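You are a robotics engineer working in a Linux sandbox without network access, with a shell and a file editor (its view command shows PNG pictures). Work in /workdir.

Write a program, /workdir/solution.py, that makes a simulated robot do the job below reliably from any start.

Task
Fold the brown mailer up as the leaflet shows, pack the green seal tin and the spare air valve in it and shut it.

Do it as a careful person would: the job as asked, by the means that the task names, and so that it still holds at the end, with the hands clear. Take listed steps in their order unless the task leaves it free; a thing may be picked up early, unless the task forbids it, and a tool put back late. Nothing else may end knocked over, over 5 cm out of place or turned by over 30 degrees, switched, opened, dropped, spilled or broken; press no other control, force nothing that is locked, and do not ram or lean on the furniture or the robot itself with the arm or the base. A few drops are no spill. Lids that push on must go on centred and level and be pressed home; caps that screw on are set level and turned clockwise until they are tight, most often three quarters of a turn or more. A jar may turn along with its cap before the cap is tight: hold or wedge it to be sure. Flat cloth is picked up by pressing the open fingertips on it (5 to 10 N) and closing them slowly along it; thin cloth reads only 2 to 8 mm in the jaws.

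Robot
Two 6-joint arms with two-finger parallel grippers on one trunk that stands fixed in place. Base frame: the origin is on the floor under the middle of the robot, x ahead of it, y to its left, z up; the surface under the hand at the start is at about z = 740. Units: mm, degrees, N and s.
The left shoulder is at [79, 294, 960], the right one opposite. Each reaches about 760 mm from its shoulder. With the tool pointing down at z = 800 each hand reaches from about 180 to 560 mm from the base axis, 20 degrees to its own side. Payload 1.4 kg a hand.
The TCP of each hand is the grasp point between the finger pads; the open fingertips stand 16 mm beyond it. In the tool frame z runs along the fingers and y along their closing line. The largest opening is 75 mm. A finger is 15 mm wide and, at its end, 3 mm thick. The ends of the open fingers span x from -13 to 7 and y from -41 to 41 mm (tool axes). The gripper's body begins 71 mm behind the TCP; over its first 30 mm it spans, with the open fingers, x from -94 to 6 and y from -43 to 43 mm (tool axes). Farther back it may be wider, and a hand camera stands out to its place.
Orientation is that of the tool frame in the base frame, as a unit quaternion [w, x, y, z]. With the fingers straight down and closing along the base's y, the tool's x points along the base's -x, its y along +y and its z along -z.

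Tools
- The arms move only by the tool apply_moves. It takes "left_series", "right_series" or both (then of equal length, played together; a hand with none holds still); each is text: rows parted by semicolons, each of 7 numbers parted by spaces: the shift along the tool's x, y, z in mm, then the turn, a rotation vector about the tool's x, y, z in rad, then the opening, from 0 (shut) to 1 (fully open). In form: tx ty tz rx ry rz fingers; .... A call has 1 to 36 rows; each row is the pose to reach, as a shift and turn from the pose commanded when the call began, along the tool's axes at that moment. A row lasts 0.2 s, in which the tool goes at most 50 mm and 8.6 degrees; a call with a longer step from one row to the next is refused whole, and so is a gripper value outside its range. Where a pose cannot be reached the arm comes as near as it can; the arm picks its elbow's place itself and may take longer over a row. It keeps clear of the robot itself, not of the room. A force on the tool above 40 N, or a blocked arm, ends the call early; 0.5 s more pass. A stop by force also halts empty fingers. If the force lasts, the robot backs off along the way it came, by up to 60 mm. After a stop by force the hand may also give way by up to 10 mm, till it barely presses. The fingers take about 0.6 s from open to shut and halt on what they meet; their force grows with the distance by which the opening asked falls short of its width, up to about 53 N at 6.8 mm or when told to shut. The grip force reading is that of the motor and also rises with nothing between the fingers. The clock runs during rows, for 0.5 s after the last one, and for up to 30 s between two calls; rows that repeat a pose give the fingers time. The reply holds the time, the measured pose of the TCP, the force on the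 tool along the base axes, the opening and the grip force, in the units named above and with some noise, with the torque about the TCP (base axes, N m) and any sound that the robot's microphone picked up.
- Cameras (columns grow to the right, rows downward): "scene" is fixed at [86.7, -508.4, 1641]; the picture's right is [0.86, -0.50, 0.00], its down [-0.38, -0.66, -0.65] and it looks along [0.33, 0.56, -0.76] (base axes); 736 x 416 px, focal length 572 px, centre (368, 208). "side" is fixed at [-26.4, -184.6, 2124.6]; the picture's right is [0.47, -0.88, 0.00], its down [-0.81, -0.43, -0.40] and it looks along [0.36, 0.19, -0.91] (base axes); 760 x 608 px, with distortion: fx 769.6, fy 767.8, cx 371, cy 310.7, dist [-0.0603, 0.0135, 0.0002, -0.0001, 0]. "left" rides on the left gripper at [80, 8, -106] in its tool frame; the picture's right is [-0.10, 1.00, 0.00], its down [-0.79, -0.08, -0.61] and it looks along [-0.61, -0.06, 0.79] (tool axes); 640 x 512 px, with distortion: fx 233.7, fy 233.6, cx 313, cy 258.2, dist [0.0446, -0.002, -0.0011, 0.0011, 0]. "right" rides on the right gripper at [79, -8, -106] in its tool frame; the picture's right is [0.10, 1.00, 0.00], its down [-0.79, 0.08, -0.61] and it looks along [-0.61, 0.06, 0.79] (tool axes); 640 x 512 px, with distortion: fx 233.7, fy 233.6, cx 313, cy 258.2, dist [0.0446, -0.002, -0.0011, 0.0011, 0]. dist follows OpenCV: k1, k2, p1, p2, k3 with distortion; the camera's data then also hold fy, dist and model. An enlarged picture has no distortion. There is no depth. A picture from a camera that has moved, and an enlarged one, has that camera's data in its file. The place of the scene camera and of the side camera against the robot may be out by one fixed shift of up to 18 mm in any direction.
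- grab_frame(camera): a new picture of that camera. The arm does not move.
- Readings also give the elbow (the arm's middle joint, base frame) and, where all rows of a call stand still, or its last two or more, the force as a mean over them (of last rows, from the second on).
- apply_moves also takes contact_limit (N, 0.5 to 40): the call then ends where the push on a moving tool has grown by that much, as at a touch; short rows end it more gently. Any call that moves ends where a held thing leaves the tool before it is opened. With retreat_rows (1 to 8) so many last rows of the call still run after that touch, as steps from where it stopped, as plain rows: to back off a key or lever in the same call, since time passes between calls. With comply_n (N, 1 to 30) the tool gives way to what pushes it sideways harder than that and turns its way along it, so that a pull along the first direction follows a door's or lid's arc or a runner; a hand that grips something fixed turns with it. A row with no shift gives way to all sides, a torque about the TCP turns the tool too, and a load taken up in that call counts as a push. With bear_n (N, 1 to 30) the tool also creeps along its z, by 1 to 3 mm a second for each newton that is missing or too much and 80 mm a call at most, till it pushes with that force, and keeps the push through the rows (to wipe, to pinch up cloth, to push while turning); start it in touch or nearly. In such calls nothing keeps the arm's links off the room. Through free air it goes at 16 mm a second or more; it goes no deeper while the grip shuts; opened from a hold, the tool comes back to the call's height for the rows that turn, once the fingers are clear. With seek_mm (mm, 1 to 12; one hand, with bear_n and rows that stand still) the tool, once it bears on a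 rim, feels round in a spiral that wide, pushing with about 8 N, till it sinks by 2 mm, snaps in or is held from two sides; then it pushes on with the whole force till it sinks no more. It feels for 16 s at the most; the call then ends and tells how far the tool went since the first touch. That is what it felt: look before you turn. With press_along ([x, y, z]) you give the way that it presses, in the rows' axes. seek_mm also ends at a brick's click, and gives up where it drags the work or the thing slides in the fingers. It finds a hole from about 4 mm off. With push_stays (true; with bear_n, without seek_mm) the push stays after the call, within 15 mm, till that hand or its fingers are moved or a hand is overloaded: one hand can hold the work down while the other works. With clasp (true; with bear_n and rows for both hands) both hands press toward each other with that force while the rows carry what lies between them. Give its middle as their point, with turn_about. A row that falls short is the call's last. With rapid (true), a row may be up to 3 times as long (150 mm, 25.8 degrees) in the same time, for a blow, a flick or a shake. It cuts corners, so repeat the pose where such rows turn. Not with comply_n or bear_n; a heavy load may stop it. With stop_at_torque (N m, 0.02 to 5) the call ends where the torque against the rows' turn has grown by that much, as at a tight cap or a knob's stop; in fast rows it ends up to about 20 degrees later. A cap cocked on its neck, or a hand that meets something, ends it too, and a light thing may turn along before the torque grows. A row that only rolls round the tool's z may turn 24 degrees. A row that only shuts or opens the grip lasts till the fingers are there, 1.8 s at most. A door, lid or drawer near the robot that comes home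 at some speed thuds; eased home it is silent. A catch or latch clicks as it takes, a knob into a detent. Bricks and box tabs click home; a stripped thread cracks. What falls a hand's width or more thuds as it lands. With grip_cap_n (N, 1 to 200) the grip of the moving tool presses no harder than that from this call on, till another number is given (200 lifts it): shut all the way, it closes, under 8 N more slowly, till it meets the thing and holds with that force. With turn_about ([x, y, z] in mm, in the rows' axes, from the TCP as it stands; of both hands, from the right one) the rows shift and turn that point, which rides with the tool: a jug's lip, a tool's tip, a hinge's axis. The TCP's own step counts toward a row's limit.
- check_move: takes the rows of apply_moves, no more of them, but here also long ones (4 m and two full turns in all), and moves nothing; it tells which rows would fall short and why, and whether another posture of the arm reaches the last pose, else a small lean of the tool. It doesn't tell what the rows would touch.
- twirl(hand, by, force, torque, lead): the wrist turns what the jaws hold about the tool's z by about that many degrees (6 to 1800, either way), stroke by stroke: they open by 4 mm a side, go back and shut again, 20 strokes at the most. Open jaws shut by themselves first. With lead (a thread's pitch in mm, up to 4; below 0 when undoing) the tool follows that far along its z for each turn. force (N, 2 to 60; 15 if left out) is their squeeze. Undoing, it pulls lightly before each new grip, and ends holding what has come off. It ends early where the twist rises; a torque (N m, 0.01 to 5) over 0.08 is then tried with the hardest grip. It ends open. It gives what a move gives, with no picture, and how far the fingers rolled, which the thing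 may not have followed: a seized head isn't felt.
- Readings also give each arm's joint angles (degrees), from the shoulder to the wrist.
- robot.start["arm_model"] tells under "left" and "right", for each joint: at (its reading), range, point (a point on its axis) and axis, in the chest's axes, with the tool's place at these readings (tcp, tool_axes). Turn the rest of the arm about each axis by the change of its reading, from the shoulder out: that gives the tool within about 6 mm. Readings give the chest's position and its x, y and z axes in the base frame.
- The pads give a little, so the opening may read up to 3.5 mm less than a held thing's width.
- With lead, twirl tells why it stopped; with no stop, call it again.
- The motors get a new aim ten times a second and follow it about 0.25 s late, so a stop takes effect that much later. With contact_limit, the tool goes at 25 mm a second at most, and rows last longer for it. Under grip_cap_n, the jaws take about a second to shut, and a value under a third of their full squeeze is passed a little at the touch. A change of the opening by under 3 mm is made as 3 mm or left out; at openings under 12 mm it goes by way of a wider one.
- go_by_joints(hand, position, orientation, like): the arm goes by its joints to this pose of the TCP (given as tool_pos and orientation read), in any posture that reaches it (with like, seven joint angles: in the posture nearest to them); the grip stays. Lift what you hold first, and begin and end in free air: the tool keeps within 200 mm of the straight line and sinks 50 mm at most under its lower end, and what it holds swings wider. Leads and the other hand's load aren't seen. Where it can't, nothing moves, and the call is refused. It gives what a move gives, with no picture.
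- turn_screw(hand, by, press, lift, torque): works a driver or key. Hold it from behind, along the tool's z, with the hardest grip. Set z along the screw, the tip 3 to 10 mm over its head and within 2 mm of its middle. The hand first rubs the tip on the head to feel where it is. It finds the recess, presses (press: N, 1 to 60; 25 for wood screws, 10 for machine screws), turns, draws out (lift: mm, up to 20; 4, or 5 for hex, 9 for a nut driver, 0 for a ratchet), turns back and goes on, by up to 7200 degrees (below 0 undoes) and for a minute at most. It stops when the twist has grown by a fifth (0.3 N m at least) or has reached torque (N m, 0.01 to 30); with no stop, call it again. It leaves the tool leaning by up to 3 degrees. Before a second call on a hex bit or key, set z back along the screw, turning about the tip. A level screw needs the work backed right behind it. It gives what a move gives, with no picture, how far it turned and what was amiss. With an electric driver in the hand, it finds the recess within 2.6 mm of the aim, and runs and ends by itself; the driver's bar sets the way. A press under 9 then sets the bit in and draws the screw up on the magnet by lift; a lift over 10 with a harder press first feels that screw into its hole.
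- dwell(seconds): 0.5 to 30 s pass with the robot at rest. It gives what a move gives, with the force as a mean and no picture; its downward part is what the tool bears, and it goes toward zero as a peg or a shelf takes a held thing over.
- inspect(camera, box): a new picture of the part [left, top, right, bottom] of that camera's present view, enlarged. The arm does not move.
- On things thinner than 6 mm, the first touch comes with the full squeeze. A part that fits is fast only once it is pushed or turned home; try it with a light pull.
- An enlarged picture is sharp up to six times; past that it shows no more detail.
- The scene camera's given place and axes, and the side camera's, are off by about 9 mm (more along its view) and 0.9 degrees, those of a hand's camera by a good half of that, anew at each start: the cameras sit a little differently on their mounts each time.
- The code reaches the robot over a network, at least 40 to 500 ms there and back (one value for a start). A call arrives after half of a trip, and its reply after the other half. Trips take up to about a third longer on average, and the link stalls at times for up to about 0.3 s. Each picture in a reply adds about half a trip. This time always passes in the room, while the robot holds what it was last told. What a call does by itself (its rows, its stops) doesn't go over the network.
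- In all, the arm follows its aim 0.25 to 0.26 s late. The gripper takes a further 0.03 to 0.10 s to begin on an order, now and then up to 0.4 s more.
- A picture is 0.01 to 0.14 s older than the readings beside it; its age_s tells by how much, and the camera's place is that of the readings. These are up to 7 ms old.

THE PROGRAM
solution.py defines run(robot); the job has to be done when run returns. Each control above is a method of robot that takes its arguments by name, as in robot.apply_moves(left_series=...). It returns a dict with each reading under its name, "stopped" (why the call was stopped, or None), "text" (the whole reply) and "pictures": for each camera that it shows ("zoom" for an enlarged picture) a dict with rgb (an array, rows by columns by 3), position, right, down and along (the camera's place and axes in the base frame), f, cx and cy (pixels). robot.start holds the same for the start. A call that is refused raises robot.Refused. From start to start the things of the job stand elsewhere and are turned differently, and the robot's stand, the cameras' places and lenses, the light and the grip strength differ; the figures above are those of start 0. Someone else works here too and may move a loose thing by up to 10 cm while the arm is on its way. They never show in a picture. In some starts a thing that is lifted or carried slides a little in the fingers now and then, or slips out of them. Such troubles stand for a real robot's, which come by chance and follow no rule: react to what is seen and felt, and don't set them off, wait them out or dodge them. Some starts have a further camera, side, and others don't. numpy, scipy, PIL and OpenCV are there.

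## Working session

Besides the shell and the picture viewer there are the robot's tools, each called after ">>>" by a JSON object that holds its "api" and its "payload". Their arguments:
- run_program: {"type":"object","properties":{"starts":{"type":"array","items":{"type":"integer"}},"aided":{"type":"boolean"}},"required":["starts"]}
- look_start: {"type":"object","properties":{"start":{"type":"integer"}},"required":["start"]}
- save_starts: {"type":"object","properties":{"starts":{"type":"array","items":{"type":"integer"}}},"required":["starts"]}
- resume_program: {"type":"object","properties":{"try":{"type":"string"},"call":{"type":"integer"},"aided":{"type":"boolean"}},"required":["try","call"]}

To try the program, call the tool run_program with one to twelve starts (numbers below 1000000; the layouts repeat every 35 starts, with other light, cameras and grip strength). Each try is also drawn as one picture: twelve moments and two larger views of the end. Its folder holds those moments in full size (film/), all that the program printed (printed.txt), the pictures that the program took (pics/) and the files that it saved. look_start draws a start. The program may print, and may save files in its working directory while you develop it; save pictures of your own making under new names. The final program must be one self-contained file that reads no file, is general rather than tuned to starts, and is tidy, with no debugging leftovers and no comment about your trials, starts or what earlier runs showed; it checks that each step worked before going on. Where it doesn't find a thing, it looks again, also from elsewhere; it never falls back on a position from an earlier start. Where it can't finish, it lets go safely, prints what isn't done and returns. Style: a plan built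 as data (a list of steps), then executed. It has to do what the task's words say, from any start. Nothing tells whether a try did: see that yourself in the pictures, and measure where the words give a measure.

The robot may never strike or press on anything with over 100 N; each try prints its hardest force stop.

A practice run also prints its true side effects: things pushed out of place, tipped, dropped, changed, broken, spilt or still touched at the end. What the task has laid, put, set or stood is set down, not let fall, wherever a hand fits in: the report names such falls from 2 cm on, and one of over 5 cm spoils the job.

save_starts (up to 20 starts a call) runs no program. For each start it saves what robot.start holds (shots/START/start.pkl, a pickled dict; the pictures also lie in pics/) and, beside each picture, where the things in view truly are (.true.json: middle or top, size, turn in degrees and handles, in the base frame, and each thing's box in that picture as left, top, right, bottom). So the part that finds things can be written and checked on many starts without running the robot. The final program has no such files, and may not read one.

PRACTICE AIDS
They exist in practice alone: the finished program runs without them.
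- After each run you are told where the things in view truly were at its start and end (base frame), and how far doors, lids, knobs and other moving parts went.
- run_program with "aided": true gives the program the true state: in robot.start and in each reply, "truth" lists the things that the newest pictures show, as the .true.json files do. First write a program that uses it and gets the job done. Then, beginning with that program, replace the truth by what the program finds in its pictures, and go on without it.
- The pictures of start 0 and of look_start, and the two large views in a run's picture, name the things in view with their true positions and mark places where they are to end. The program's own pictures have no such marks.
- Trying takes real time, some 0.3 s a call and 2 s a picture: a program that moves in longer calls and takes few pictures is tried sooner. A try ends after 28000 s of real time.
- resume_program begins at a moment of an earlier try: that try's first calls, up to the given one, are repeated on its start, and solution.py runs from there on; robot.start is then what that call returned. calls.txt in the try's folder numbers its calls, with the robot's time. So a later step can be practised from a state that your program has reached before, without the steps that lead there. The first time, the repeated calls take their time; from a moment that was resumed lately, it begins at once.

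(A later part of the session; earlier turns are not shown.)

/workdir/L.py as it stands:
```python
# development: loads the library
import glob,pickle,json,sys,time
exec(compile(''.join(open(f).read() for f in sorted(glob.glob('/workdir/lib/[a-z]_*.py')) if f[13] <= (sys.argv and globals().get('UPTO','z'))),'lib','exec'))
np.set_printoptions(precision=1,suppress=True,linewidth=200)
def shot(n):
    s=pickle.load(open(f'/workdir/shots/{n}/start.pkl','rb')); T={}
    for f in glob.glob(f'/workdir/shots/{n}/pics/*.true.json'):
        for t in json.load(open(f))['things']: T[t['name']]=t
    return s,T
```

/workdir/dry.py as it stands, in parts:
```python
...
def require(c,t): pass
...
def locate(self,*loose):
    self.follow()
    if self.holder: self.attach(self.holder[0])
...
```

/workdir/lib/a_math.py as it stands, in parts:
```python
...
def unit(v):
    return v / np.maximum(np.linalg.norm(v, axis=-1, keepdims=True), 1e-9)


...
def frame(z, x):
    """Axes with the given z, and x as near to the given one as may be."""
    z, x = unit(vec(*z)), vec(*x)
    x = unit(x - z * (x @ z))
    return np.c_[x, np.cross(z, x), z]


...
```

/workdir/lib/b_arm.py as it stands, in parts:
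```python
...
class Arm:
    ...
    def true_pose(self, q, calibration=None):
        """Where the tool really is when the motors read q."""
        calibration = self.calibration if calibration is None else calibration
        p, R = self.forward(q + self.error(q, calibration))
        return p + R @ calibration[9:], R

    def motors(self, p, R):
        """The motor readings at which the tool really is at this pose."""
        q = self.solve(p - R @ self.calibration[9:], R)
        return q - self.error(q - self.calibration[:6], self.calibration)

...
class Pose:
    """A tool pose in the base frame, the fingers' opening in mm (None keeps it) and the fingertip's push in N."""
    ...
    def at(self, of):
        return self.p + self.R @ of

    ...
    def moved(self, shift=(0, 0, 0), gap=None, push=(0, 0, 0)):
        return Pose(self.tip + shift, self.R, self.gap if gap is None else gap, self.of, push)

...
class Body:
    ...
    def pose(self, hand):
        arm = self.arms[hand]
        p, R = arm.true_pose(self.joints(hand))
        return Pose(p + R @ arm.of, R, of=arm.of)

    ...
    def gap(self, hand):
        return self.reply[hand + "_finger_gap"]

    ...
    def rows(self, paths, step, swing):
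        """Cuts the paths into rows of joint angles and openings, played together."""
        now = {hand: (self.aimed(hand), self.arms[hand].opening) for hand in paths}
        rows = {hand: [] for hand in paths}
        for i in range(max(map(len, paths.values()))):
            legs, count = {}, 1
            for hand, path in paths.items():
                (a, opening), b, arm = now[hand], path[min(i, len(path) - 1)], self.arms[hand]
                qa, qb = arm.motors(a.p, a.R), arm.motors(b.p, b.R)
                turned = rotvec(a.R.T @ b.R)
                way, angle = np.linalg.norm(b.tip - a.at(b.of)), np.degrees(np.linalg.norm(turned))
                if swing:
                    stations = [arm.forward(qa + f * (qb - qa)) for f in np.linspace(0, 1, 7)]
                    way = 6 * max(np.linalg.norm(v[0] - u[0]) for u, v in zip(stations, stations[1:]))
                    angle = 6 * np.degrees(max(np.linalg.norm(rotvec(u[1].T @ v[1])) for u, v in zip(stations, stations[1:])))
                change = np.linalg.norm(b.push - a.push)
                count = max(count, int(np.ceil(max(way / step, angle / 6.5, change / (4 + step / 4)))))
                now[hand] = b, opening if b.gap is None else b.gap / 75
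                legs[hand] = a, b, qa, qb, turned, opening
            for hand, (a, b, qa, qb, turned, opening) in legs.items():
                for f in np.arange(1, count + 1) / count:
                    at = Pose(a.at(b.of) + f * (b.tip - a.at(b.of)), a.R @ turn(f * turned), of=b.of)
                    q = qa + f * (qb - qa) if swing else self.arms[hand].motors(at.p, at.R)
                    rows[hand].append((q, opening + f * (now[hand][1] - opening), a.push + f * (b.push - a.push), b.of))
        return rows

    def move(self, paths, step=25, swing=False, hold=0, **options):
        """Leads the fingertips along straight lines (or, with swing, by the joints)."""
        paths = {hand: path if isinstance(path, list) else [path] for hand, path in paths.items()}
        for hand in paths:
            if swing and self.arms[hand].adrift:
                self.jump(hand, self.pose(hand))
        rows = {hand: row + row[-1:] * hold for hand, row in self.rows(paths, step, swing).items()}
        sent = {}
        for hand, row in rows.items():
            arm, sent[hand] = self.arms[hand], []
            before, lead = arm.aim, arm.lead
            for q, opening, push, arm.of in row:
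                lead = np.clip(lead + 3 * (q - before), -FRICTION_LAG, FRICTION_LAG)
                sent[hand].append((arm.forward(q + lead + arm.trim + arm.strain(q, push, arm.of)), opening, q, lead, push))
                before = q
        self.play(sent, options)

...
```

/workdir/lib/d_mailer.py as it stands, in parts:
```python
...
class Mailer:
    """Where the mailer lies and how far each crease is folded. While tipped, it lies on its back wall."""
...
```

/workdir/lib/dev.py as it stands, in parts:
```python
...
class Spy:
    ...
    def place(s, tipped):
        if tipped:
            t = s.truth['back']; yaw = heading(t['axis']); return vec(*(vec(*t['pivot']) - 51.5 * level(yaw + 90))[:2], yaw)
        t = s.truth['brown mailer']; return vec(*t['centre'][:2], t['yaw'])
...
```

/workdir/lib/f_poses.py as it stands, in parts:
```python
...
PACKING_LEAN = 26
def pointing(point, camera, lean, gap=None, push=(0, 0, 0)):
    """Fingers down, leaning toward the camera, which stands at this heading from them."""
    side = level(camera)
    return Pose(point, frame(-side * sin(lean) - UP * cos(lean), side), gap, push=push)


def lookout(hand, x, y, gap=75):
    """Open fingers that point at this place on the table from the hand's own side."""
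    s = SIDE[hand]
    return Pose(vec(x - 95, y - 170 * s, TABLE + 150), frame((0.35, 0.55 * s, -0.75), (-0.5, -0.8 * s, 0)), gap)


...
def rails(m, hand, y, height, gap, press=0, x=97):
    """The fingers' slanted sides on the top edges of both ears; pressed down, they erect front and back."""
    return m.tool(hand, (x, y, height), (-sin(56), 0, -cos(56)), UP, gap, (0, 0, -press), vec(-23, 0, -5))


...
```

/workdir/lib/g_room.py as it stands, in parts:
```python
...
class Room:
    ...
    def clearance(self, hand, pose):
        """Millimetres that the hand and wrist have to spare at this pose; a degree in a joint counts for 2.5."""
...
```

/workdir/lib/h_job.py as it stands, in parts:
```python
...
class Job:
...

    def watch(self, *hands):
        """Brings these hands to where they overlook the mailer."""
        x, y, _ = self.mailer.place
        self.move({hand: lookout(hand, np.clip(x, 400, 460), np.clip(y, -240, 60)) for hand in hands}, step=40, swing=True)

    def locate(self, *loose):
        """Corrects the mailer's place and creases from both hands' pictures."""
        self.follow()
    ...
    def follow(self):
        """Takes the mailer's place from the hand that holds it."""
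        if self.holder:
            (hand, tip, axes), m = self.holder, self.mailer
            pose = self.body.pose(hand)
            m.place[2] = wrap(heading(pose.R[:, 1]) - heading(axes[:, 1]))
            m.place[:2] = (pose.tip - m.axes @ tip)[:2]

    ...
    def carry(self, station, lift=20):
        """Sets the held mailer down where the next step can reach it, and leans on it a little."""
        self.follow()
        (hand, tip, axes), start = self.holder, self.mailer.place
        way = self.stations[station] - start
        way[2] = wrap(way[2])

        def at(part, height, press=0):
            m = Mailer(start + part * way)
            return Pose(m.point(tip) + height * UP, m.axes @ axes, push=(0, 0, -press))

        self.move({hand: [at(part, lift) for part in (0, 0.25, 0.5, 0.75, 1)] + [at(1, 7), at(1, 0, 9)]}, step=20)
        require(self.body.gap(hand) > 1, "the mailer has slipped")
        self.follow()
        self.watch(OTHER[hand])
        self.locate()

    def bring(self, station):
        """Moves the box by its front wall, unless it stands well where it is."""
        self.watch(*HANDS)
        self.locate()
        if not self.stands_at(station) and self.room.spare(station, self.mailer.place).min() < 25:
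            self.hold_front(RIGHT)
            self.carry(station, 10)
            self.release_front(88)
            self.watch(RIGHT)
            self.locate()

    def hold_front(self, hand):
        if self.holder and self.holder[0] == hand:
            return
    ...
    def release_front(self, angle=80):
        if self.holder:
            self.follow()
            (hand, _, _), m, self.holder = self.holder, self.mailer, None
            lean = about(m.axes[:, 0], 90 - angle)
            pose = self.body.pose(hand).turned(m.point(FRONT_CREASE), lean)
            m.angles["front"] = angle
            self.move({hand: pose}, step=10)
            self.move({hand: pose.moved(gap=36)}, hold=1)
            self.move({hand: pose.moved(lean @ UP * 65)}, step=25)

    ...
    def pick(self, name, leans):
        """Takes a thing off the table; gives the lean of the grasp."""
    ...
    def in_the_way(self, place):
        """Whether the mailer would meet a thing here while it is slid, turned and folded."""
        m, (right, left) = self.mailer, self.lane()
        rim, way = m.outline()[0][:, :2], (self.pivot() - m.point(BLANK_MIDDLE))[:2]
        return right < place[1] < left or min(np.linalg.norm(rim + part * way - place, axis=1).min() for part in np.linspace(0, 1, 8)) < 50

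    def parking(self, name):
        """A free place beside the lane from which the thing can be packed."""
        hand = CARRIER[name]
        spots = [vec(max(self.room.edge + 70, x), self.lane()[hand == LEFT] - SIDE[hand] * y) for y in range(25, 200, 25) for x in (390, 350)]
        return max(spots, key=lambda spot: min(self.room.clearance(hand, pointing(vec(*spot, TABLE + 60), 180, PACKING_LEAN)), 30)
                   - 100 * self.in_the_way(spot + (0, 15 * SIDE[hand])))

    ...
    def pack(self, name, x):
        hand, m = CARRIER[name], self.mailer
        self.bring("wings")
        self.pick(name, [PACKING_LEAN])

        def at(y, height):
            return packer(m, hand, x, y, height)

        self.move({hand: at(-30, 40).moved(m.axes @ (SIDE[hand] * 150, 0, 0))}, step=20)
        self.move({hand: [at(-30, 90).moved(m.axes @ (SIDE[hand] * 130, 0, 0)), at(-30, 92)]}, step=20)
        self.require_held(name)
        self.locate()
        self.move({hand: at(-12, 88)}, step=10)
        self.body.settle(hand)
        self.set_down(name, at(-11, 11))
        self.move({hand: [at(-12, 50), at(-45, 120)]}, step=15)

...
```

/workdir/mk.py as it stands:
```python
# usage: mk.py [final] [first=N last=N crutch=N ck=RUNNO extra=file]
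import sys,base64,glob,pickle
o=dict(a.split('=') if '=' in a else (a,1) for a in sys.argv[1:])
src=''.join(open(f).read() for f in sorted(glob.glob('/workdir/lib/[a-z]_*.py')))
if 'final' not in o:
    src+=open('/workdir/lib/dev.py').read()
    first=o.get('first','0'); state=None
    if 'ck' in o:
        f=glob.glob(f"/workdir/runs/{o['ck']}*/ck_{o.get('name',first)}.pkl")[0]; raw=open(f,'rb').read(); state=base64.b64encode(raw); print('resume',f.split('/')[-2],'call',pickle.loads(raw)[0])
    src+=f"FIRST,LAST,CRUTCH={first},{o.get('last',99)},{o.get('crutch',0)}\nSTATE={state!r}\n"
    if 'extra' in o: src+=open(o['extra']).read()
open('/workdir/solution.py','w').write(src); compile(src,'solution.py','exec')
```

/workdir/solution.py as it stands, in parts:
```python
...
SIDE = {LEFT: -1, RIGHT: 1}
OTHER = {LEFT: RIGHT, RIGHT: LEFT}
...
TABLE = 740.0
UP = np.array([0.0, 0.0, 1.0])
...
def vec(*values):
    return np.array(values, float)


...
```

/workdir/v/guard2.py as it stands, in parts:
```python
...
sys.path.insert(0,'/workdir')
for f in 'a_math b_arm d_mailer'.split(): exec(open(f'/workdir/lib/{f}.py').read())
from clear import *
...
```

View /workdir/start0/pics/000_scene.png

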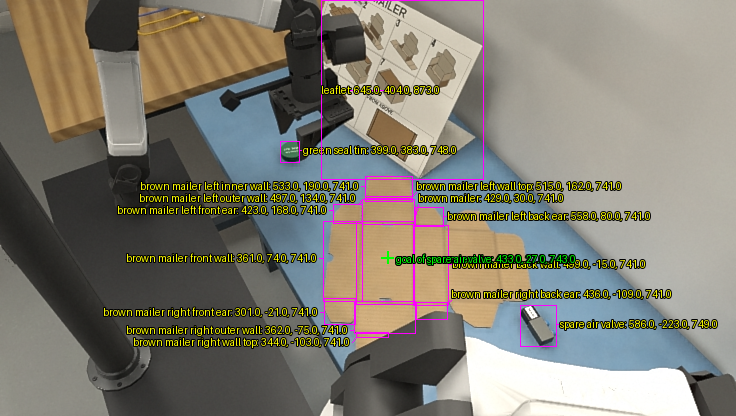

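```bash
cd /workdir && time python3 dry.py 0 17 17 8 2>&1 | cut -c1-190
```

```text
layout 17 edge 249.0 {'tin': (array([373., 213.]), -3.0), 'valve': (array([ 382., -257.]), 108.0)} (array([633., 244., 740.]), -6)
   0 survey:1008 lswing 7 finger-front row 7/14
   0 survey:1008 rswing 1 finger-right back ear row 7/14
   4 raise_back:1335 rtable 10 carriage
   4 raise_back:1336 rtable 10 carriage
   4 pry_front_edge:1365<raise_back:1340 ltipz -5 
   4 raise_back:1351 hands 22 finger-finger row 8/9
   5 raise_front:1401 rlid -1 j5-flap row 6/9; rpanel -1 carriage-back
   5 raise_front:1403 rlid -1 body-lid row 0/9
   6 fold_ears:1431 lpanel 3 carriage-left wing; llid 3 carriage-left wing row 21/22
   6 fold_ears:1432 llid 5 carriage-left wing row 1/8
   6 fold_ears:1434 hands 23 finger-carriage row 34/35
   7 fold_ears:1431 rpanel 4 body-right wing; rlid 4 body-right wing row 21/22
   7 fold_ears:1432 rlid 7 body-right wing row 1/8
   8 lock_first_side:1487 lswing 7 carriage-left wing row 22/29; llid 7 carriage-left wing row 22/29
   8 lock_first_side:1492 llid 8 carriage-left wing row 5/6
   8 roll_side:1468<lock_first_side:1495 rlid -1 finger-right wing row 6/7; rpanel -0 carriage-lid
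   8 roll_side:1470<lock_first_side:1495 rlid -1 finger-right wing row 1/4; rpanel -1 carriage-lid
   8 roll_side:1471<lock_first_side:1495 rlid -1 finger-right wing row 1/4; rpanel -1 carriage-lid
   8 roll_side:1474<lock_first_side:1495 rlid -1 carriage-right wing row 3/4; rpanel -1 carriage-right wing
   8 roll_side:1476<lock_first_side:1495 rlid -0 carriage-right wing row 1/4; rpanel -0 carriage-right wing
   8 lock_first_side:1497 llid 1 carriage-left wing row 2/13
   9 raise_side:1455<lock_second_side:1505 llid 8 carriage-flap row 6/9
   9 roll_side:1468<lock_second_side:1506 llid -1 finger-lid row 6/7; lpanel -0 carriage-lid
   9 roll_side:1470<lock_second_side:1506 llid -1 carriage-lid row 1/4; lpanel -1 carriage-lid
   9 roll_side:1471<lock_second_side:1506 llid -1 carriage-lid row 1/4; lpanel -1 carriage-lid
   9 roll_side:1474<lock_second_side:1506 llid -1 finger-left wing row 3/4; lpanel -1 carriage-left wing
   9 roll_side:1476<lock_second_side:1506 llid -1 finger-lid row 1/4; lpanel -0 carriage-left wing
   9 lock_second_side:1507 llid 3 finger-left wing row 0/5
   10 pack:1271 rpanel 1 carriage-flap; rlid 1 finger-flap row 1/2
   10 set_down:1222<pack:1273 rlid -1 finger-lid row 11/12; rpanel 1 carriage-lid
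   10 set_down:1223<pack:1273 rlid -1 finger-lid row 0/3; rpanel 1 carriage-lid
   10 pack:1274 rlid 0 finger-lid row 0/9
   11 pack:1271 lpanel 1 carriage-flap; llid 1 finger-flap row 1/2
   11 set_down:1222<pack:1273 llid -1 finger-lid row 9/12; lpanel 1 carriage-lid
   11 set_down:1223<pack:1273 llid -1 finger-lid row 0/3; lpanel 1 carriage-lid
   11 pack:1274 llid 0 finger-lid row 0/9
   12 hold_lid:1519<fold_wing:1528 lpanel 5 carriage-flap
   12 hold_lid:1521<fold_wing:1528 lpanel 5 carriage-flap
   12 hold_lid:1523<fold_wing:1528 lpanel 5 carriage-flap
   12 fold_wing:1532 rpanel -0 carriage-right wing
   12 fold_wing:1537 lpanel 5 carriage-flap
   12 fold_wing:1538 lpanel 5 carriage-flap
   13 hold_lid:1519<fold_wing:1528 rpanel 5 carriage-flap
   13 hold_lid:1521<fold_wing:1528 rpanel 5 carriage-flap
   13 hold_lid:1523<fold_wing:1528 rpanel 5 carriage-flap
   13 fold_wing:1532 lpanel -0 carriage-left wing
   13 fold_wing:1537 rpanel 5 carriage-flap
   13 fold_wing:1538 rpanel 5 carriage-flap
   14 hold_front:1088<bring:1074 rswing 10 carriage-right wing row 5/6
   14 hold_front:1089<bring:1074 rlid 2 carriage-right wing row 0/5
   14 hold_front:1093<bring:1074 rpanel 6 body-right wing; rlid 6 body-right wing row 1/2
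   14 release_front:1107<bring:1076 rlid 3 carriage-right wing row 0/3
   14 watch:968<bring:1077 rswing 3 finger-right wing row 1/6; rlid 3 finger-right wing row 1/6
   15 tuck_flap:1575 rswing 10 finger-flap row 7/12
   15 tuck_flap:1578 rpanel -0 carriage-flap
   15 tuck_flap:1580 rpanel -1 carriage-flap
   time 564
layout 8 edge 150.0 {'tin': (array([231., 227.]), -59.0), 'valve': (array([ 278., -334.]), -161.0)} (array([435., 130., 740.]), -9)
   0 survey:1008 lleaf 20 
   0 survey:1008 lleaf 22 
   0 survey:1008 lswing 0 finger-left inner row 7/14; lleaf 24 
   0 survey:1008 rswing 8 finger-right front ear row 7/14
   2 pick:1200<clear:1250 ltrunk 13 
   2 pick:1205<clear:1250 ltrunk 13 
   2 pick:1207<clear:1250 ltrunk 13 
   2 set_down:1222<clear:1253 lleaf 12 
   2 set_down:1223<clear:1253 lleaf 12 
   4 raise_back:1335 rtable 10 carriage
   4 raise_back:1336 rtable 10 carriage
   4 pry_front_edge:1365<raise_back:1340 ltipz -5 
   4 raise_back:1351 hands 22 finger-finger row 8/9
   5 raise_front:1399 hands 24 carriage-j5 row 9/12
   5 raise_front:1401 rlid -1 body-lid row 6/9; rpanel -1 carriage-back
   5 raise_front:1403 rlid -1 body-lid row 0/9
   5 carry:1063<raise_front:1407 hands 24 carriage-j5 row 0/21
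   6 fold_ears:1431 lpanel 3 carriage-left wing; llid 3 carriage-left wing row 21/22
   6 fold_ears:1432 llid 5 carriage-left wing row 1/8
   6 fold_ears:1434 hands 23 finger-carriage row 34/35
   7 fold_ears:1431 rpanel 4 body-right wing; rlid 4 body-right wing row 21/22
   7 fold_ears:1432 rlid 7 body-right wing row 1/8
   8 lock_first_side:1487 lswing 5 finger-front row 8/29; llid 5 carriage-left wing row 22/29
   8 lock_first_side:1492 llid 8 carriage-left wing row 4/5
   8 roll_side:1468<lock_first_side:1495 rlid -1 finger-right wing row 6/7; rpanel -0 carriage-lid
   8 roll_side:1470<lock_first_side:1495 rlid -1 finger-right wing row 1/4; rpanel -1 carriage-lid
   8 roll_side:1471<lock_first_side:1495 rlid -1 finger-right wing row 1/4; rpanel -1 carriage-lid
   8 roll_side:1474<lock_first_side:1495 rlid -1 carriage-right wing row 3/4; rpanel -1 carriage-right wing
   8 roll_side:1476<lock_first_side:1495 rlid -0 carriage-right wing row 1/4; rpanel -0 carriage-right wing
   8 lock_first_side:1497 llid 1 carriage-left wing row 0/13
   8 watch:968<lock_first_side:1498 ltrunk 11 
   9 raise_side:1449<lock_second_side:1505 lleaf 23 
   9 raise_side:1451<lock_second_side:1505 lleaf 24 
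   9 raise_side:1455<lock_second_side:1505 llid 8 carriage-flap row 6/9
   9 roll_side:1468<lock_second_side:1506 llid -1 finger-lid row 6/7; lpanel -0 carriage-lid
   9 roll_side:1470<lock_second_side:1506 llid -1 carriage-lid row 1/4; lpanel -1 carriage-lid
   9 roll_side:1471<lock_second_side:1506 llid -1 carriage-lid row 1/4; lpanel -1 carriage-lid
   9 roll_side:1474<lock_second_side:1506 llid -1 finger-left wing row 3/4; lpanel -1 carriage-left wing
   9 roll_side:1476<lock_second_side:1506 llid -1 finger-lid row 1/4; lpanel -0 carriage-left wing
   9 lock_second_side:1507 llid 3 finger-left wing row 0/5
   9 carry:1063<lock_second_side:1510 hands 13 carriage-j5 row 12/15
   10 pack:1271 rpanel 1 carriage-flap; rlid 1 finger-flap row 1/2
   10 set_down:1222<pack:1273 rlid -1 finger-lid row 9/12; rpanel 1 carriage-lid
   10 set_down:1223<pack:1273 rlid -1 finger-lid row 0/3; rpanel 1 carriage-lid
   10 pack:1274 rlid 0 finger-lid row 0/9
   11 pack:1267 ltrunk -2 
   11 pack:1268 ltrunk 0 
   11 pack:1271 lpanel 1 carriage-flap; llid 1 finger-flap row 1/2
   11 set_down:1222<pack:1273 llid -1 finger-lid row 11/12; lpanel 1 carriage-lid
   11 set_down:1223<pack:1273 llid -1 finger-lid row 0/3; lpanel 1 carriage-lid
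   11 pack:1274 llid 0 finger-lid row 0/9
   12 hold_lid:1519<fold_wing:1528 lpanel 5 carriage-flap
   12 hold_lid:1521<fold_wing:1528 lpanel 5 carriage-flap
   12 hold_lid:1523<fold_wing:1528 lpanel 5 carriage-flap
   12 fold_wing:1532 rpanel -0 carriage-right wing
   12 fold_wing:1537 lpanel 5 carriage-flap
   12 fold_wing:1538 lpanel 5 carriage-flap
   13 hold_lid:1519<fold_wing:1528 rpanel 5 carriage-flap
   13 hold_lid:1521<fold_wing:1528 rpanel 5 carriage-flap
   13 hold_lid:1523<fold_wing:1528 rpanel 5 carriage-flap
   13 fold_wing:1532 lpanel -0 carriage-left wing
   13 fold_wing:1537 rpanel 5 carriage-flap
   13 fold_wing:1538 rpanel 5 carriage-flap
   14 hold_front:1088<bring:1074 rswing 10 carriage-right wing row 6/7
   14 hold_front:1089<bring:1074 rlid 2 carriage-right wing row 0/5
   14 hold_front:1093<bring:1074 rpanel 6 body-right wing; rlid 6 body-right wing row 1/2
   14 release_front:1107<bring:1076 rlid 3 carriage-right wing row 0/3
   14 watch:968<bring:1077 rswing 1 finger-right wing row 1/6; rlid 1 finger-right wing row 1/6
   15 tuck_flap:1575 rswing 10 finger-flap row 7/12
   15 tuck_flap:1578 rpanel -0 carriage-flap
   15 tuck_flap:1580 rpanel -1 carriage-flap
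   time 590
real	0m25.541s
user	0m25.623s
sys	0m0.116s
```

```bash
cd /workdir && python3 - <<'E'
import re
def sub(f,a,b,n=1):
    s=open(f).read(); assert s.count(a)>=1,(f,a); open(f,'w').write(s.replace(a,b) if n==0 else s.replace(a,b,n))
B='lib/b_arm.py'; H='lib/h_job.py'
sub(B,'''                    q = qa + f * (qb - qa) if swing else self.arms[hand].motors(at.p, at.R)
                    rows[hand].append((q, opening''','''                    p, R = at.p, at.R
                    if swing:
                        p, R = self.arms[hand].true_pose(qa + f * (qb - qa))
                        p = p + UP * max(0, (at.tip - p - R @ b.of)[2])
                    q = self.arms[hand].motors(p, R)
                    rows[hand].append((q, opening''')
sub(B,'"""Leads the fingertips along straight lines (or, with swing, by the joints)."""','"""Leads the fingertips along straight lines or, with swing, by the joints but no lower than those lines."""')
sub(H,'''    def watch(self, *hands):
        """Brings these hands to where they overlook the mailer."""
        x, y, _ = self.mailer.place
        self.move({hand: lookout(hand, np.clip(x, 400, 460), np.clip(y, -240, 60)) for hand in hands}, step=40, swing=True)
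''','''    def watch(self, *hands):
        """Brings these hands to where they overlook the mailer."""
        away = {hand: pose for hand in hands for pose in [lookout(hand, self.mailer)]
                if np.linalg.norm(pose.tip - self.body.pose(hand).tip) > 30 or self.body.gap(hand) < 70}
        if away:
            self.move(away, step=40, swing=True)
''')
sub('lib/f_poses.py','''def lookout(hand, x, y, gap=75):
    """Open fingers that point at this place on the table from the hand's own side."""
    s = SIDE[hand]
    return Pose(vec(x - 95, y - 170 * s, TABLE + 150), frame((0.35, 0.55 * s, -0.75), (-0.5, -0.8 * s, 0)), gap)''','''def lookout(hand, m):
    """Open fingers that point at the mailer from the hand's own side."""
    s, (x, y) = SIDE[hand], np.clip(m.place[:2], (410, -240), (460, 60))
    return Pose(vec(x - 95, y - 170 * s, TABLE + 150), frame((0.35, 0.55 * s, -0.75), (-0.5, -0.8 * s, 0)), 75)''')
sub(H,'''        self.move({hand: [at(part, lift) for part in (0, 0.25, 0.5, 0.75, 1)] + [at(1, 7), at(1, 0, 9)]}, step=20)
        require(self.body.gap(hand) > 1, "the mailer has slipped")
        self.follow()
        self.watch(OTHER[hand])
        self.locate()''','''        parts = 0, 0.25, 0.5, 0.75, 1
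        self.watch(OTHER[hand])
        self.move({hand: [at(part, lift) for part in parts] + [at(1, 7), at(1, 0, 9)],
                   OTHER[hand]: [lookout(OTHER[hand], Mailer(start + part * way)) for part in parts]}, step=20)
        require(self.body.gap(hand) > 1, "the mailer has slipped")
        self.locate()''')
sub(H,"self.move({hand: pose.moved(lean @ UP * 65)}, step=25)","self.move({hand: [pose.moved(lean @ UP * 40), pose.moved(lean @ m.axes @ (0, -25, 70))]}, step=25)")
sub(H,'''        return max(spots, key=lambda spot: min(self.room.clearance(hand, pointing(vec(*spot, TABLE + 60), 180, PACKING_LEAN)), 30)
                   - 100 * self.in_the_way(spot + (0, 15 * SIDE[hand])))''','''
        def merit(spot):
            spare = min(self.room.clearance(hand, pointing(vec(*spot, TABLE + height), 180, PACKING_LEAN)) for height in (8, 60))
            return min(spare, 35) - 100 * self.in_the_way(spot + (0, 15 * SIDE[hand]))

        return max(spots, key=merit)''')
sub(H,'''        self.move({hand: at(-30, 40).moved(m.axes @ (SIDE[hand] * 150, 0, 0))}, step=20)
        self.move({hand: [at(-30, 90).moved(m.axes @ (SIDE[hand] * 130, 0, 0)), at(-30, 92)]}, step=20)''','''        aside = 130 * unit((self.body.pose(hand).tip - at(-30, 0).tip) * (1, 1, 0))
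        self.move({hand: [at(-30, 40).moved(1.15 * aside), at(-30, 90).moved(aside), at(-30, 92)]}, step=20)''')
sub(H,'''        self.release_front(88)
        self.move({other: rails(m, other, 0, 100, 75, x=120)}, step=30, swing=True)
        self.locate("back")
''','''        self.release_front(88)
        self.watch(other)
        self.locate("back")
        self.move({other: rails(m, other, -10, 110, 75, x=150)}, step=30, swing=True)
        self.move({other: rails(m, other, 0, 90, 75, x=112)}, step=15)
''')
E
ONLY="leaf J hands trunk swing" python3 dry.py 0 17 17 8 2 10 18 2>&1 | cut -c1-190
```

```text
layout 17 edge 249.0 {'tin': (array([373., 213.]), -3.0), 'valve': (array([ 382., -257.]), 108.0)} (array([633., 244., 740.]), -6)
   4 raise_back:1362 hands 22 finger-finger row 8/9
   6 fold_ears:1445 hands 23 finger-carriage row 34/35
   14 hold_front:1095<bring:1081 rswing 10 carriage-right wing row 5/6
   15 tuck_flap:1588 rswing 10 finger-flap row 7/12
   time 553
layout 8 edge 150.0 {'tin': (array([231., 227.]), -59.0), 'valve': (array([ 278., -334.]), -161.0)} (array([435., 130., 740.]), -9)
   0 survey:1014 lleaf 20 
   0 survey:1014 lleaf 22 
   2 pick:1207<clear:1261 ltrunk 13 
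   2 pick:1212<clear:1261 ltrunk 13 
   2 pick:1214<clear:1261 ltrunk 13 
   2 set_down:1229<clear:1264 lleaf 12 
   2 set_down:1230<clear:1264 lleaf 12 
   4 raise_back:1362 hands 22 finger-finger row 8/9
   5 raise_front:1410 hands 19 carriage-j5 row 9/12
   5 raise_front:1414 hands 23 carriage-j5 row 8/9
   5 carry:1071<raise_front:1418 hands 18 carriage-j5 row 0/21
   6 fold_ears:1445 hands 23 finger-carriage row 34/35
   9 raise_side:1460<lock_second_side:1518 lleaf 23 
   9 raise_side:1462<lock_second_side:1518 lleaf 24 
   14 hold_front:1095<bring:1081 rswing 10 carriage-right wing row 6/7
   15 tuck_flap:1588 rswing 10 finger-flap row 7/12
   time 576
layout 2 edge 156.0 {'tin': (array([331., 299.]), -179.0), 'valve': (array([ 314., -303.]), 92.0)} (array([500., 126., 740.]), 5)
   3 stroke_blank:1319<turn_blank:1336 lleaf 25 
   4 raise_back:1362 hands 22 finger-finger row 8/9
   6 fold_ears:1445 hands 23 finger-carriage row 34/35
   8 lock_first_side:1502 lleaf 25 
   8 lock_first_side:1505 lleaf 21 
   8 lock_first_side:1505 lleaf 24 
   14 hold_front:1095<bring:1081 rswing 10 carriage-right wing row 6/7
   15 tuck_flap:1588 rswing 10 finger-flap row 7/12
   time 556
layout 10 edge 345.0 {'tin': (array([496., 315.]), -101.0), 'valve': (array([ 716., -259.]), -33.0)} (array([684., 220., 740.]), 3)
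   4 raise_back:1362 hands 22 finger-finger row 8/9
   6 fold_ears:1445 hands 23 finger-carriage row 34/35
   14 hold_front:1095<bring:1081 rswing 10 carriage-right wing row 5/6
   15 tuck_flap:1588 rswing 10 finger-flap row 7/12
   time 560
layout 18 edge 192.0 {'tin': (array([311., 140.]), -163.0), 'valve': (array([ 452., -477.]), -10.0)} (array([538., 102., 740.]), -1)
   4 raise_back:1362 hands 22 finger-finger row 8/9
   6 fold_ears:1445 hands 23 finger-carriage row 34/35
   14 hold_front:1095<bring:1081 rswing 10 carriage-right wing row 5/6
   15 tuck_flap:1588 rswing 10 finger-flap row 7/12
   time 566
```

```bash
cd /workdir && cat > ed.py <<'E'
def sub(f,a,b,n=1):
    f={'A':'a_math','B':'b_arm','C':'c_view','D':'d_mailer','E':'e_eyes','F':'f_poses','G':'g_room','H':'h_job','I':'i_plan','V':'dev'}.get(f,f); f=f'/workdir/lib/{f}.py' if '.' not in f else f
    s=open(f).read(); assert s.count(a)>=1 and (n==0 or s.count(a)==n),(f,s.count(a),a); open(f,'w').write(s.replace(a,b))
E
python3 - <<'E'
from ed import sub
sub('H','def parking(self, name):','def parking(self, name, lean=PACKING_LEAN):')
sub('H','for x in (390, 350)]','for x in (390, 355, 320)]')
sub('H','''            spare = min(self.room.clearance(hand, pointing(vec(*spot, TABLE + height), 180, PACKING_LEAN)) for height in (8, 60))''','''            spare = min(self.room.clearance(hand, pointing(vec(*spot, TABLE + height), 180, each))
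                        for height in (8, 60) for each in (lean, PACKING_LEAN))''')
sub('H','''            spot = self.parking(name)
            lean = self.pick(name, range(-14, 50, 10))
''','''            lean = self.pick(name, range(-14, 50, 10))
            spot = self.parking(name, lean)
''')
E
ONLY="leaf J trunk" python3 dry.py 0 12 8 2>&1 | cut -c1-190; python3 mk.py crutch=1
```

```text
layout 8 edge 150.0 {'tin': (array([231., 227.]), -59.0), 'valve': (array([ 278., -334.]), -161.0)} (array([435., 130., 740.]), -9)
   0 survey:1014 lleaf 20 
   0 survey:1014 lleaf 22 
   2 pick:1207<clear:1261 ltrunk 13 
   2 pick:1212<clear:1261 ltrunk 13 
   2 pick:1214<clear:1261 ltrunk 13 
   9 raise_side:1461<lock_second_side:1519 lleaf 23 
   9 raise_side:1463<lock_second_side:1519 lleaf 24 
   time 443
```

>>> {"api": "run_program", "payload": {"starts": [17,2,10,4], "aided": true}}

```text
start 17: the program ran to its end; ended at 586 s after 317 calls; force stops 2, the hardest at 45 N; side effects: none; picture: runs/075_start17/film.png
truly, at the start (base frame, mm): brown mailer middle [478.0, 32.0, 741.0], turned -171.0 degrees; green seal tin middle [373.0, 213.0, 748.0], turned -3.0 degrees; brown mailer inside top [479.0, 28.0, 743.0], turned -171.0 degrees; spare air valve middle [382.0, -257.0, 749.0], turned 108.0 degrees; brown mailer right front ear middle [355.0, 95.0, 741.0], turned to -0.0 degrees (shut 90.0, open 0.0); brown mailer right lid wing middle [400.0, -144.0, 741.0], turned to 0.0 degrees (shut 90.0, open 0.0); brown mailer right back ear middle [379.0, -64.0, 741.0], turned to 0.0 degrees (shut 90.0, open 0.0); brown mailer front wall middle [466.0, 113.0, 741.0], turned to 0.0 degrees (shut 90.0, open 0.0); brown mailer right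 inner wall middle [290.0, 3.0, 741.0], turned to -0.0 degrees (shut 90.0, open 0.0); brown mailer right wall top middle [322.0, 8.0, 741.0], turned to -0.0 degrees (shut 90.0, open 0.0); brown mailer right outer wall middle [356.0, 13.0, 741.0], turned to -0.0 degrees (shut 90.0, open 0.0); brown mailer lid middle [503.0, -128.0, 741.0], turned to -0.0 degrees (shut 90.0, open 0.0); brown mailer back wall middle [491.0, -49.0, 741.0], turned to -0.0 degrees (shut 90.0, open 0.0); brown mailer tuck flap middle [515.0, -204.0, 741.0], turned to -0.0 degrees (shut 90.0, open 0.0); brown mailer left front ear middle [577.0, 129.0, 741.0], turned to -0.0 degrees (shut 90.0, open 0.0); brown mailer left outer wall middle [601.0, 51.0, 741.0], turned to -0.0 degrees (shut 90.0, open 0.0)
truly, at the end (base frame, mm): brown mailer middle [370.0, 60.0, 741.0], turned -91.0 degrees; green seal tin middle [391.0, 311.0, 748.0], turned -12.0 degrees; brown mailer inside top [374.0, 60.0, 743.0], turned -91.0 degrees; spare air valve middle [378.0, -429.0, 749.0], turned 178.0 degrees; brown mailer left front ear middle [338.0, 154.0, 774.0], turned to 80.9 degrees (shut 90.0, open 0.0); brown mailer front wall middle [314.0, 61.0, 771.0], turned to 81.4 degrees (shut 90.0, open 0.0); brown mailer right wall top middle [367.0, -74.0, 790.0], turned to 39.9 degrees (shut 90.0, open 0.0); brown mailer left back ear middle [411.0, 154.0, 776.0], turned to 77.8 degrees (shut 90.0, open 0.0); brown mailer left outer wall middle [373.0, 184.0, 742.0], turned to 0.7 degrees (shut 90.0, open 0.0); brown mailer right inner wall middle [368.0, -46.0, 803.0], turned to 73.1 degrees (shut 90.0, open 0.0); brown mailer right outer wall middle [367.0, -54.0, 764.0], turned to 48.0 degrees (shut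 90.0, open 0.0); brown mailer left lid wing middle [456.0, 163.0, 848.0], turned to 0.1 degrees (shut 90.0, open 0.0); brown mailer left wall top middle [374.0, 218.0, 742.0], turned to 0.3 degrees (shut 90.0, open 0.0); brown mailer right front ear middle [334.0, -34.0, 774.0], turned to 78.4 degrees (shut 90.0, open 0.0); brown mailer lid middle [454.0, 58.0, 848.0], turned to -0.2 degrees (shut 90.0, open 0.0); brown mailer back wall middle [430.0, 59.0, 771.0], turned to 73.2 degrees (shut 90.0, open 0.0)
truly, parts that move: brown mailer right front ear turns from 90 (shut) to 0 (open) degrees: -0 at the start, -3.8 to 133.3 on the way, 78.4 at the end; brown mailer right lid wing turns from 90 (shut) to 0 (open) degrees: 0 at the start, 0 to 0.1 on the way, 0.1 at the end; brown mailer right back ear turns from 90 (shut) to 0 (open) degrees: 0 at the start, -0.1 to 131.9 on the way, 75 at the end; brown mailer front wall turns from 90 (shut) to 0 (open) degrees: 0 at the start, -2.9 to 137.5 on the way, 81.4 at the end; brown mailer right inner wall turns from 90 (shut) to 0 (open) degrees: -0 at the start, -0.1 to 124.1 on the way, 73.1 at the end; brown mailer right wall top turns from 90 (shut) to 0 (open) degrees: -0 at the start, -0.1 to 72.3 on the way, 39.9 at the end; brown mailer right outer wall turns from 90 (shut) to 0 (open) degrees: -0 at the start, -1.8 to 90.5 on the way, 48 at the end; brown mailer lid turns from 90 (shut) to 0 (open) degrees: -0 at the start, -1 to 0.8 on the way, -0.2 at the end
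raise and lock the right side: stopped in row 6 (left hand): the force on the tool passed its limit at 45 N (the readings are from after the stop); the commanded pose is now the measured one
raise and lock the right side: the side wall's tab has not clicked
raise and lock the right side: stopped in row 6 (left hand): the force on the tool passed its limit at 40 N (the readings are from after the stop); the commanded pose is now the measured one
NOT DONE 8 raise and lock the right side

start 2: the program ran to its end; ended at 457 s after 250 calls; force stops 2, the hardest at 44 N; side effects: none; picture: runs/075_start2/film.png
truly, at the start (base frame, mm): brown mailer middle [374.0, 7.0, 741.0], turned -99.0 degrees; green seal tin middle [331.0, 299.0, 748.0], turned -179.0 degrees; brown mailer inside top [378.0, 6.0, 743.0], turned -99.0 degrees; spare air valve middle [314.0, -303.0, 749.0], turned 92.0 degrees; brown mailer left front ear middle [313.0, 131.0, 741.0], turned to -0.0 degrees (shut 90.0, open 0.0); brown mailer left outer wall middle [394.0, 129.0, 741.0], turned to -0.0 degrees (shut 90.0, open 0.0); brown mailer left wall top middle [400.0, 162.0, 741.0], turned to -0.0 degrees (shut 90.0, open 0.0); brown mailer left inner wall middle [405.0, 195.0, 741.0], turned to -0.0 degrees (shut 90.0, open 0.0); brown mailer front wall middle [293.0, 20.0, 741.0], turned to 0.0 degrees (shut 90.0, open 0.0); brown mailer right front ear middle [276.0, -91.0, 741.0], turned to -0.0 degrees (shut 90.0, open 0.0); brown mailer left back ear middle [472.0, 104.0, 741.0], turned to 0.0 degrees (shut 90.0, open 0.0); brown mailer right outer wall middle [354.0, -116.0, 741.0], turned to -0.0 degrees (shut 90.0, open 0.0); brown mailer right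 wall top middle [348.0, -149.0, 741.0], turned to -0.0 degrees (shut 90.0, open 0.0); brown mailer right inner wall middle [343.0, -182.0, 741.0], turned to -0.0 degrees (shut 90.0, open 0.0); brown mailer back wall middle [455.0, -7.0, 741.0], turned to -0.0 degrees (shut 90.0, open 0.0); brown mailer right back ear middle [435.0, -118.0, 741.0], turned to 0.0 degrees (shut 90.0, open 0.0)
truly, at the end (base frame, mm): brown mailer middle [415.0, 91.0, 741.0], turned -97.0 degrees; green seal tin middle [328.0, 302.0, 748.0], turned 180.0 degrees; brown mailer inside top [419.0, 90.0, 743.0], turned -97.0 degrees; spare air valve middle [380.0, -509.0, 749.0], turned 179.0 degrees; brown mailer front wall middle [358.0, 97.0, 771.0], turned to 78.5 degrees (shut 90.0, open 0.0); brown mailer left front ear middle [390.0, 192.0, 774.0], turned to 70.0 degrees (shut 90.0, open 0.0); brown mailer left back ear middle [466.0, 180.0, 776.0], turned to 77.0 degrees (shut 90.0, open 0.0); brown mailer left outer wall middle [429.0, 214.0, 742.0], turned to 0.4 degrees (shut 90.0, open 0.0); brown mailer right front ear middle [369.0, 1.0, 774.0], turned to 79.7 degrees (shut 90.0, open 0.0); brown mailer back wall middle [477.0, 84.0, 770.0], turned to 69.8 degrees (shut 90.0, open 0.0); brown mailer left wall top middle [433.0, 248.0, 742.0], turned to 1.1 degrees (shut 90.0, open 0.0); brown mailer lid middle [504.0, 80.0, 846.0], turned to -0.2 degrees (shut 90.0, open 0.0); brown mailer left lid wing middle [516.0, 184.0, 846.0], turned to 1.1 degrees (shut 90.0, open 0.0); brown mailer left inner wall middle [436.0, 280.0, 743.0], turned to 1.1 degrees (shut 90.0, open 0.0); brown mailer right back ear middle [445.0, -9.0, 776.0], turned to 75.7 degrees (shut 90.0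, open 0.0); brown mailer tuck flap middle [531.0, 77.0, 917.0], turned to 0.1 degrees (shut 90.0, open 0.0)
truly, parts that move: brown mailer left front ear turns from 90 (shut) to 0 (open) degrees: -0 at the start, -3.5 to 140 on the way, 70 at the end; brown mailer left outer wall turns from 90 (shut) to 0 (open) degrees: -0 at the start, -1.9 to 6 on the way, 0.4 at the end; brown mailer left wall top turns from 90 (shut) to 0 (open) degrees: -0 at the start, -0.2 to 2.6 on the way, 1.1 at the end; brown mailer left inner wall turns from 90 (shut) to 0 (open) degrees: -0 at the start, -0 to 1.2 on the way, 1.1 at the end; brown mailer front wall turns from 90 (shut) to 0 (open) degrees: 0 at the start, -4.9 to 137.3 on the way, 78.5 at the end; brown mailer right front ear turns from 90 (shut) to 0 (open) degrees: -0 at the start, -3.5 to 138.4 on the way, 79.7 at the end; brown mailer left back ear turns from 90 (shut) to 0 (open) degrees: 0 at the start, -0.1 to 135.8 on the way, 77 at the end; brown mailer right outer wall turns from 90 (shut) to 0 (open) degrees: -0 at the start, -1.4 to 11.1 on the way, 0.4 at the end
raise and lock the right side: stopped in row 6 (left hand): the force on the tool passed its limit at 44 N (the readings are from after the stop); the commanded pose is now the measured one
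raise and lock the right side: stopped in row 6 (left hand): the force on the tool passed its limit at 44 N (the readings are from after the stop); the commanded pose is now the measured one
raise and lock the right side: the front wall is not in the jaws
NOT DONE 8 raise and lock the right side

start 10: the program ran to its end; ended at 710 s after 352 calls; force stops 1, the hardest at 40 N; side effects: none; picture: runs/075_start10/film.png
truly, at the start (base frame, mm): brown mailer middle [517.0, 24.0, 741.0], turned 73.0 degrees; green seal tin middle [496.0, 315.0, 748.0], turned -101.0 degrees; brown mailer inside top [514.0, 25.0, 743.0], turned 73.0 degrees; spare air valve middle [716.0, -259.0, 749.0], turned -33.0 degrees; brown mailer right lid wing middle [393.0, 172.0, 741.0], turned to 0.0 degrees (shut 90.0, open 0.0); brown mailer right back ear middle [474.0, 156.0, 741.0], turned to 0.0 degrees (shut 90.0, open 0.0); brown mailer lid middle [362.0, 72.0, 741.0], turned to -0.0 degrees (shut 90.0, open 0.0); brown mailer tuck flap middle [289.0, 95.0, 741.0], turned to -0.0 degrees (shut 90.0, open 0.0); brown mailer back wall middle [439.0, 49.0, 741.0], turned to -0.0 degrees (shut 90.0, open 0.0); brown mailer right outer wall middle [554.0, 143.0, 741.0], turned to -0.0 degrees (shut 90.0, open 0.0); brown mailer right wall top middle [564.0, 175.0, 741.0], turned to -0.0 degrees (shut 90.0, open 0.0); brown mailer right inner wall middle [574.0, 207.0, 741.0], turned to -0.0 degrees (shut 90.0, open 0.0); brown mailer left lid wing middle [331.0, -27.0, 741.0], turned to 0.0 degrees (shut 90.0, open 0.0); brown mailer left back ear middle [407.0, -59.0, 741.0], turned to 0.0 degrees (shut 90.0, open 0.0); brown mailer right front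 ear middle [628.0, 108.0, 741.0], turned to -0.0 degrees (shut 90.0, open 0.0); brown mailer front wall middle [595.0, 0.0, 741.0], turned to 0.0 degrees (shut 90.0, open 0.0)
truly, at the end (base frame, mm): brown mailer middle [388.0, -114.0, 742.0], turned 176.0 degrees; green seal tin middle [496.0, 315.0, 748.0], turned -101.0 degrees; brown mailer inside top [387.0, -118.0, 743.0], turned 176.0 degrees; spare air valve middle [421.0, -422.0, 749.0], turned 1.0 degrees; brown mailer back wall middle [381.0, -196.0, 742.0], turned to -0.4 degrees (shut 90.0, open 0.0); brown mailer lid middle [375.0, -276.0, 742.0], turned to 0.0 degrees (shut 90.0, open 0.0); brown mailer right lid wing middle [271.0, -268.0, 742.0], turned to -0.0 degrees (shut 90.0, open 0.0); brown mailer right back ear middle [269.0, -186.0, 742.0], turned to -0.1 degrees (shut 90.0, open 0.0); brown mailer tuck flap middle [369.0, -353.0, 742.0], turned to 0.1 degrees (shut 90.0, open 0.0); brown mailer left lid wing middle [479.0, -284.0, 742.0], turned to 1.2 degrees (shut 90.0, open 0.0); brown mailer left back ear middle [493.0, -203.0, 742.0], turned to 1.2 degrees (shut 90.0, open 0.0); brown mailer front wall middle [394.0, -33.0, 742.0], turned to 0.5 degrees (shut 90.0, open 0.0); brown mailer right outer wall middle [264.0, -104.0, 741.0], turned to -1.0 degrees (shut 90.0, open 0.0); brown mailer right wall top middle [230.0, -102.0, 741.0], turned to -0.4 degrees (shut 90.0, open 0.0); brown mailer right front ear middle [282.0, -25.0, 741.0], turned to -0.4 degrees (shut 90.0, open 0.0); brown mailer left outer wall middle [511.0, -124.0, 742.0], turned to 0.6 degrees (shut 90.0, open 0.0)
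truly, parts that move: brown mailer right lid wing turns from 90 (shut) to 0 (open) degrees: 0 at the start, 0 to 0 on the way, -0 at the end; brown mailer right back ear turns from 90 (shut) to 0 (open) degrees: 0 at the start, -0.1 to 0 on the way, -0.1 at the end; brown mailer lid turns from 90 (shut) to 0 (open) degrees: -0 at the start, -0.5 to 0.7 on the way, 0 at the end; brown mailer tuck flap turns from 90 (shut) to 0 (open) degrees: -0 at the start, -0 to 0.1 on the way, 0.1 at the end; brown mailer back wall turns from 90 (shut) to 0 (open) degrees: -0 at the start, -0.4 to 2 on the way, -0.4 at the end; brown mailer right outer wall turns from 90 (shut) to 0 (open) degrees: -0 at the start, -1.4 to -0 on the way, -1 at the end; brown mailer right wall top turns from 90 (shut) to 0 (open) degrees: -0 at the start, -0.4 to -0 on the way, -0.4 at the end; brown mailer right inner wall turns from 90 (shut) to 0 (open) degrees: -0 at the start, -0.1 to -0 on the way, -0.1 at the end
raise the back wall: the blank's front edge does not come up
raise the back wall: the blank's front edge does not come up
raise the back wall: stopped in row 3 (right hand): the force on the tool passed its limit at 40 N (the readings are from after the stop); the commanded pose is now the measured one
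NOT DONE 4 raise the back wall

start 4: the program ran to its end; ended at 711 s after 351 calls; force stops 1, the hardest at 57 N; side effects: none; picture: runs/075_start4/film.png
truly, at the start (base frame, mm): brown mailer middle [363.0, 24.0, 741.0], turned -116.0 degrees; green seal tin middle [402.0, 334.0, 748.0], turned 90.0 degrees; brown mailer inside top [367.0, 22.0, 743.0], turned -116.0 degrees; spare air valve middle [393.0, -202.0, 749.0], turned 169.0 degrees; brown mailer right outer wall middle [309.0, -87.0, 741.0], turned to -0.0 degrees (shut 90.0, open 0.0); brown mailer right wall top middle [294.0, -118.0, 741.0], turned to -0.0 degrees (shut 90.0, open 0.0); brown mailer right back ear middle [386.0, -113.0, 741.0], turned to 0.0 degrees (shut 90.0, open 0.0); brown mailer right inner wall middle [279.0, -147.0, 741.0], turned to -0.0 degrees (shut 90.0, open 0.0); brown mailer right front ear middle [241.0, -42.0, 741.0], turned to -0.0 degrees (shut 90.0, open 0.0); brown mailer left front ear middle [340.0, 160.0, 741.0], turned to -0.0 degrees (shut 90.0, open 0.0); brown mailer front wall middle [290.0, 60.0, 741.0], turned to 0.0 degrees (shut 90.0, open 0.0); brown mailer back wall middle [437.0, -12.0, 741.0], turned to -0.0 degrees (shut 90.0, open 0.0); brown mailer right lid wing middle [463.0, -141.0, 741.0], turned to 0.0 degrees (shut 90.0, open 0.0); brown mailer left outer wall middle [418.0, 135.0, 741.0], turned to -0.0 degrees (shut 90.0, open 0.0); brown mailer left wall top middle [433.0, 166.0, 741.0], turned to -0.0 degrees (shut 90.0, open 0.0); brown mailer left inner wall middle [447.0, 195.0, 741.0], turned to -0.0 degrees (shut 90.0, open 0.0)
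truly, at the end (base frame, mm): brown mailer middle [382.0, 66.0, 741.0], turned -80.0 degrees; green seal tin middle [402.0, 334.0, 748.0], turned 90.0 degrees; brown mailer inside top [386.0, 67.0, 743.0], turned -80.0 degrees; spare air valve middle [390.0, -434.0, 749.0], turned 179.0 degrees; brown mailer left front ear middle [332.0, 158.0, 772.0], turned to 64.4 degrees (shut 90.0, open 0.0); brown mailer front wall middle [330.0, 56.0, 772.0], turned to 87.2 degrees (shut 90.0, open 0.0); brown mailer left back ear middle [399.0, 170.0, 773.0], turned to 65.3 degrees (shut 90.0, open 0.0); brown mailer left outer wall middle [359.0, 188.0, 742.0], turned to 0.3 degrees (shut 90.0, open 0.0); brown mailer left wall top middle [353.0, 221.0, 742.0], turned to 0.0 degrees (shut 90.0, open 0.0); brown mailer left lid wing middle [430.0, 181.0, 851.0], turned to -0.9 degrees (shut 90.0, open 0.0); brown mailer left inner wall middle [347.0, 254.0, 742.0], turned to 0.0 degrees (shut 90.0, open 0.0); brown mailer lid middle [449.0, 78.0, 851.0], turned to -0.5 degrees (shut 90.0, open 0.0); brown mailer back wall middle [437.0, 76.0, 772.0], turned to 81.6 degrees (shut 90.0, open 0.0); brown mailer right lid wing middle [468.0, -24.0, 851.0], turned to 0.0 degrees (shut 90.0, open 0.0); brown mailer right front ear middle [368.0, -28.0, 772.0], turned to 89.5 degrees (shut 90.0, open 0.0); brown mailer right wall top middle [398.0, -23.0, 804.0], turned to 73.6 degrees (shut 90.0, open 0.0)
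truly, parts that move: brown mailer right outer wall turns from 90 (shut) to 0 (open) degrees: -0 at the start, -0.9 to 90.4 on the way, 89.7 at the end; brown mailer right wall top turns from 90 (shut) to 0 (open) degrees: -0 at the start, -0 to 76.4 on the way, 73.6 at the end; brown mailer right back ear turns from 90 (shut) to 0 (open) degrees: 0 at the start, -0.1 to 129.7 on the way, 89.4 at the end; brown mailer right inner wall turns from 90 (shut) to 0 (open) degrees: -0 at the start, -0 to 111.5 on the way, 105.5 at the end; brown mailer right front ear turns from 90 (shut) to 0 (open) degrees: -0 at the start, -4 to 136.5 on the way, 89.5 at the end; brown mailer left front ear turns from 90 (shut) to 0 (open) degrees: -0 at the start, -4 to 138.5 on the way, 64.4 at the end; brown mailer front wall turns from 90 (shut) to 0 (open) degrees: 0 at the start, -3.3 to 137.6 on the way, 87.2 at the end; brown mailer back wall turns from 90 (shut) to 0 (open) degrees: -0 at the start, -0 to 135 on the way, 81.6 at the end
raise and lock the right side: the side wall's tab has not clicked
raise and lock the right side: the side wall's tab has not clicked
raise and lock the right side: stopped in row 7 (left hand): the force on the tool passed its limit at 57 N (the readings are from after the stop); the commanded pose is now the measured one
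NOT DONE 8 raise and lock the right side
```

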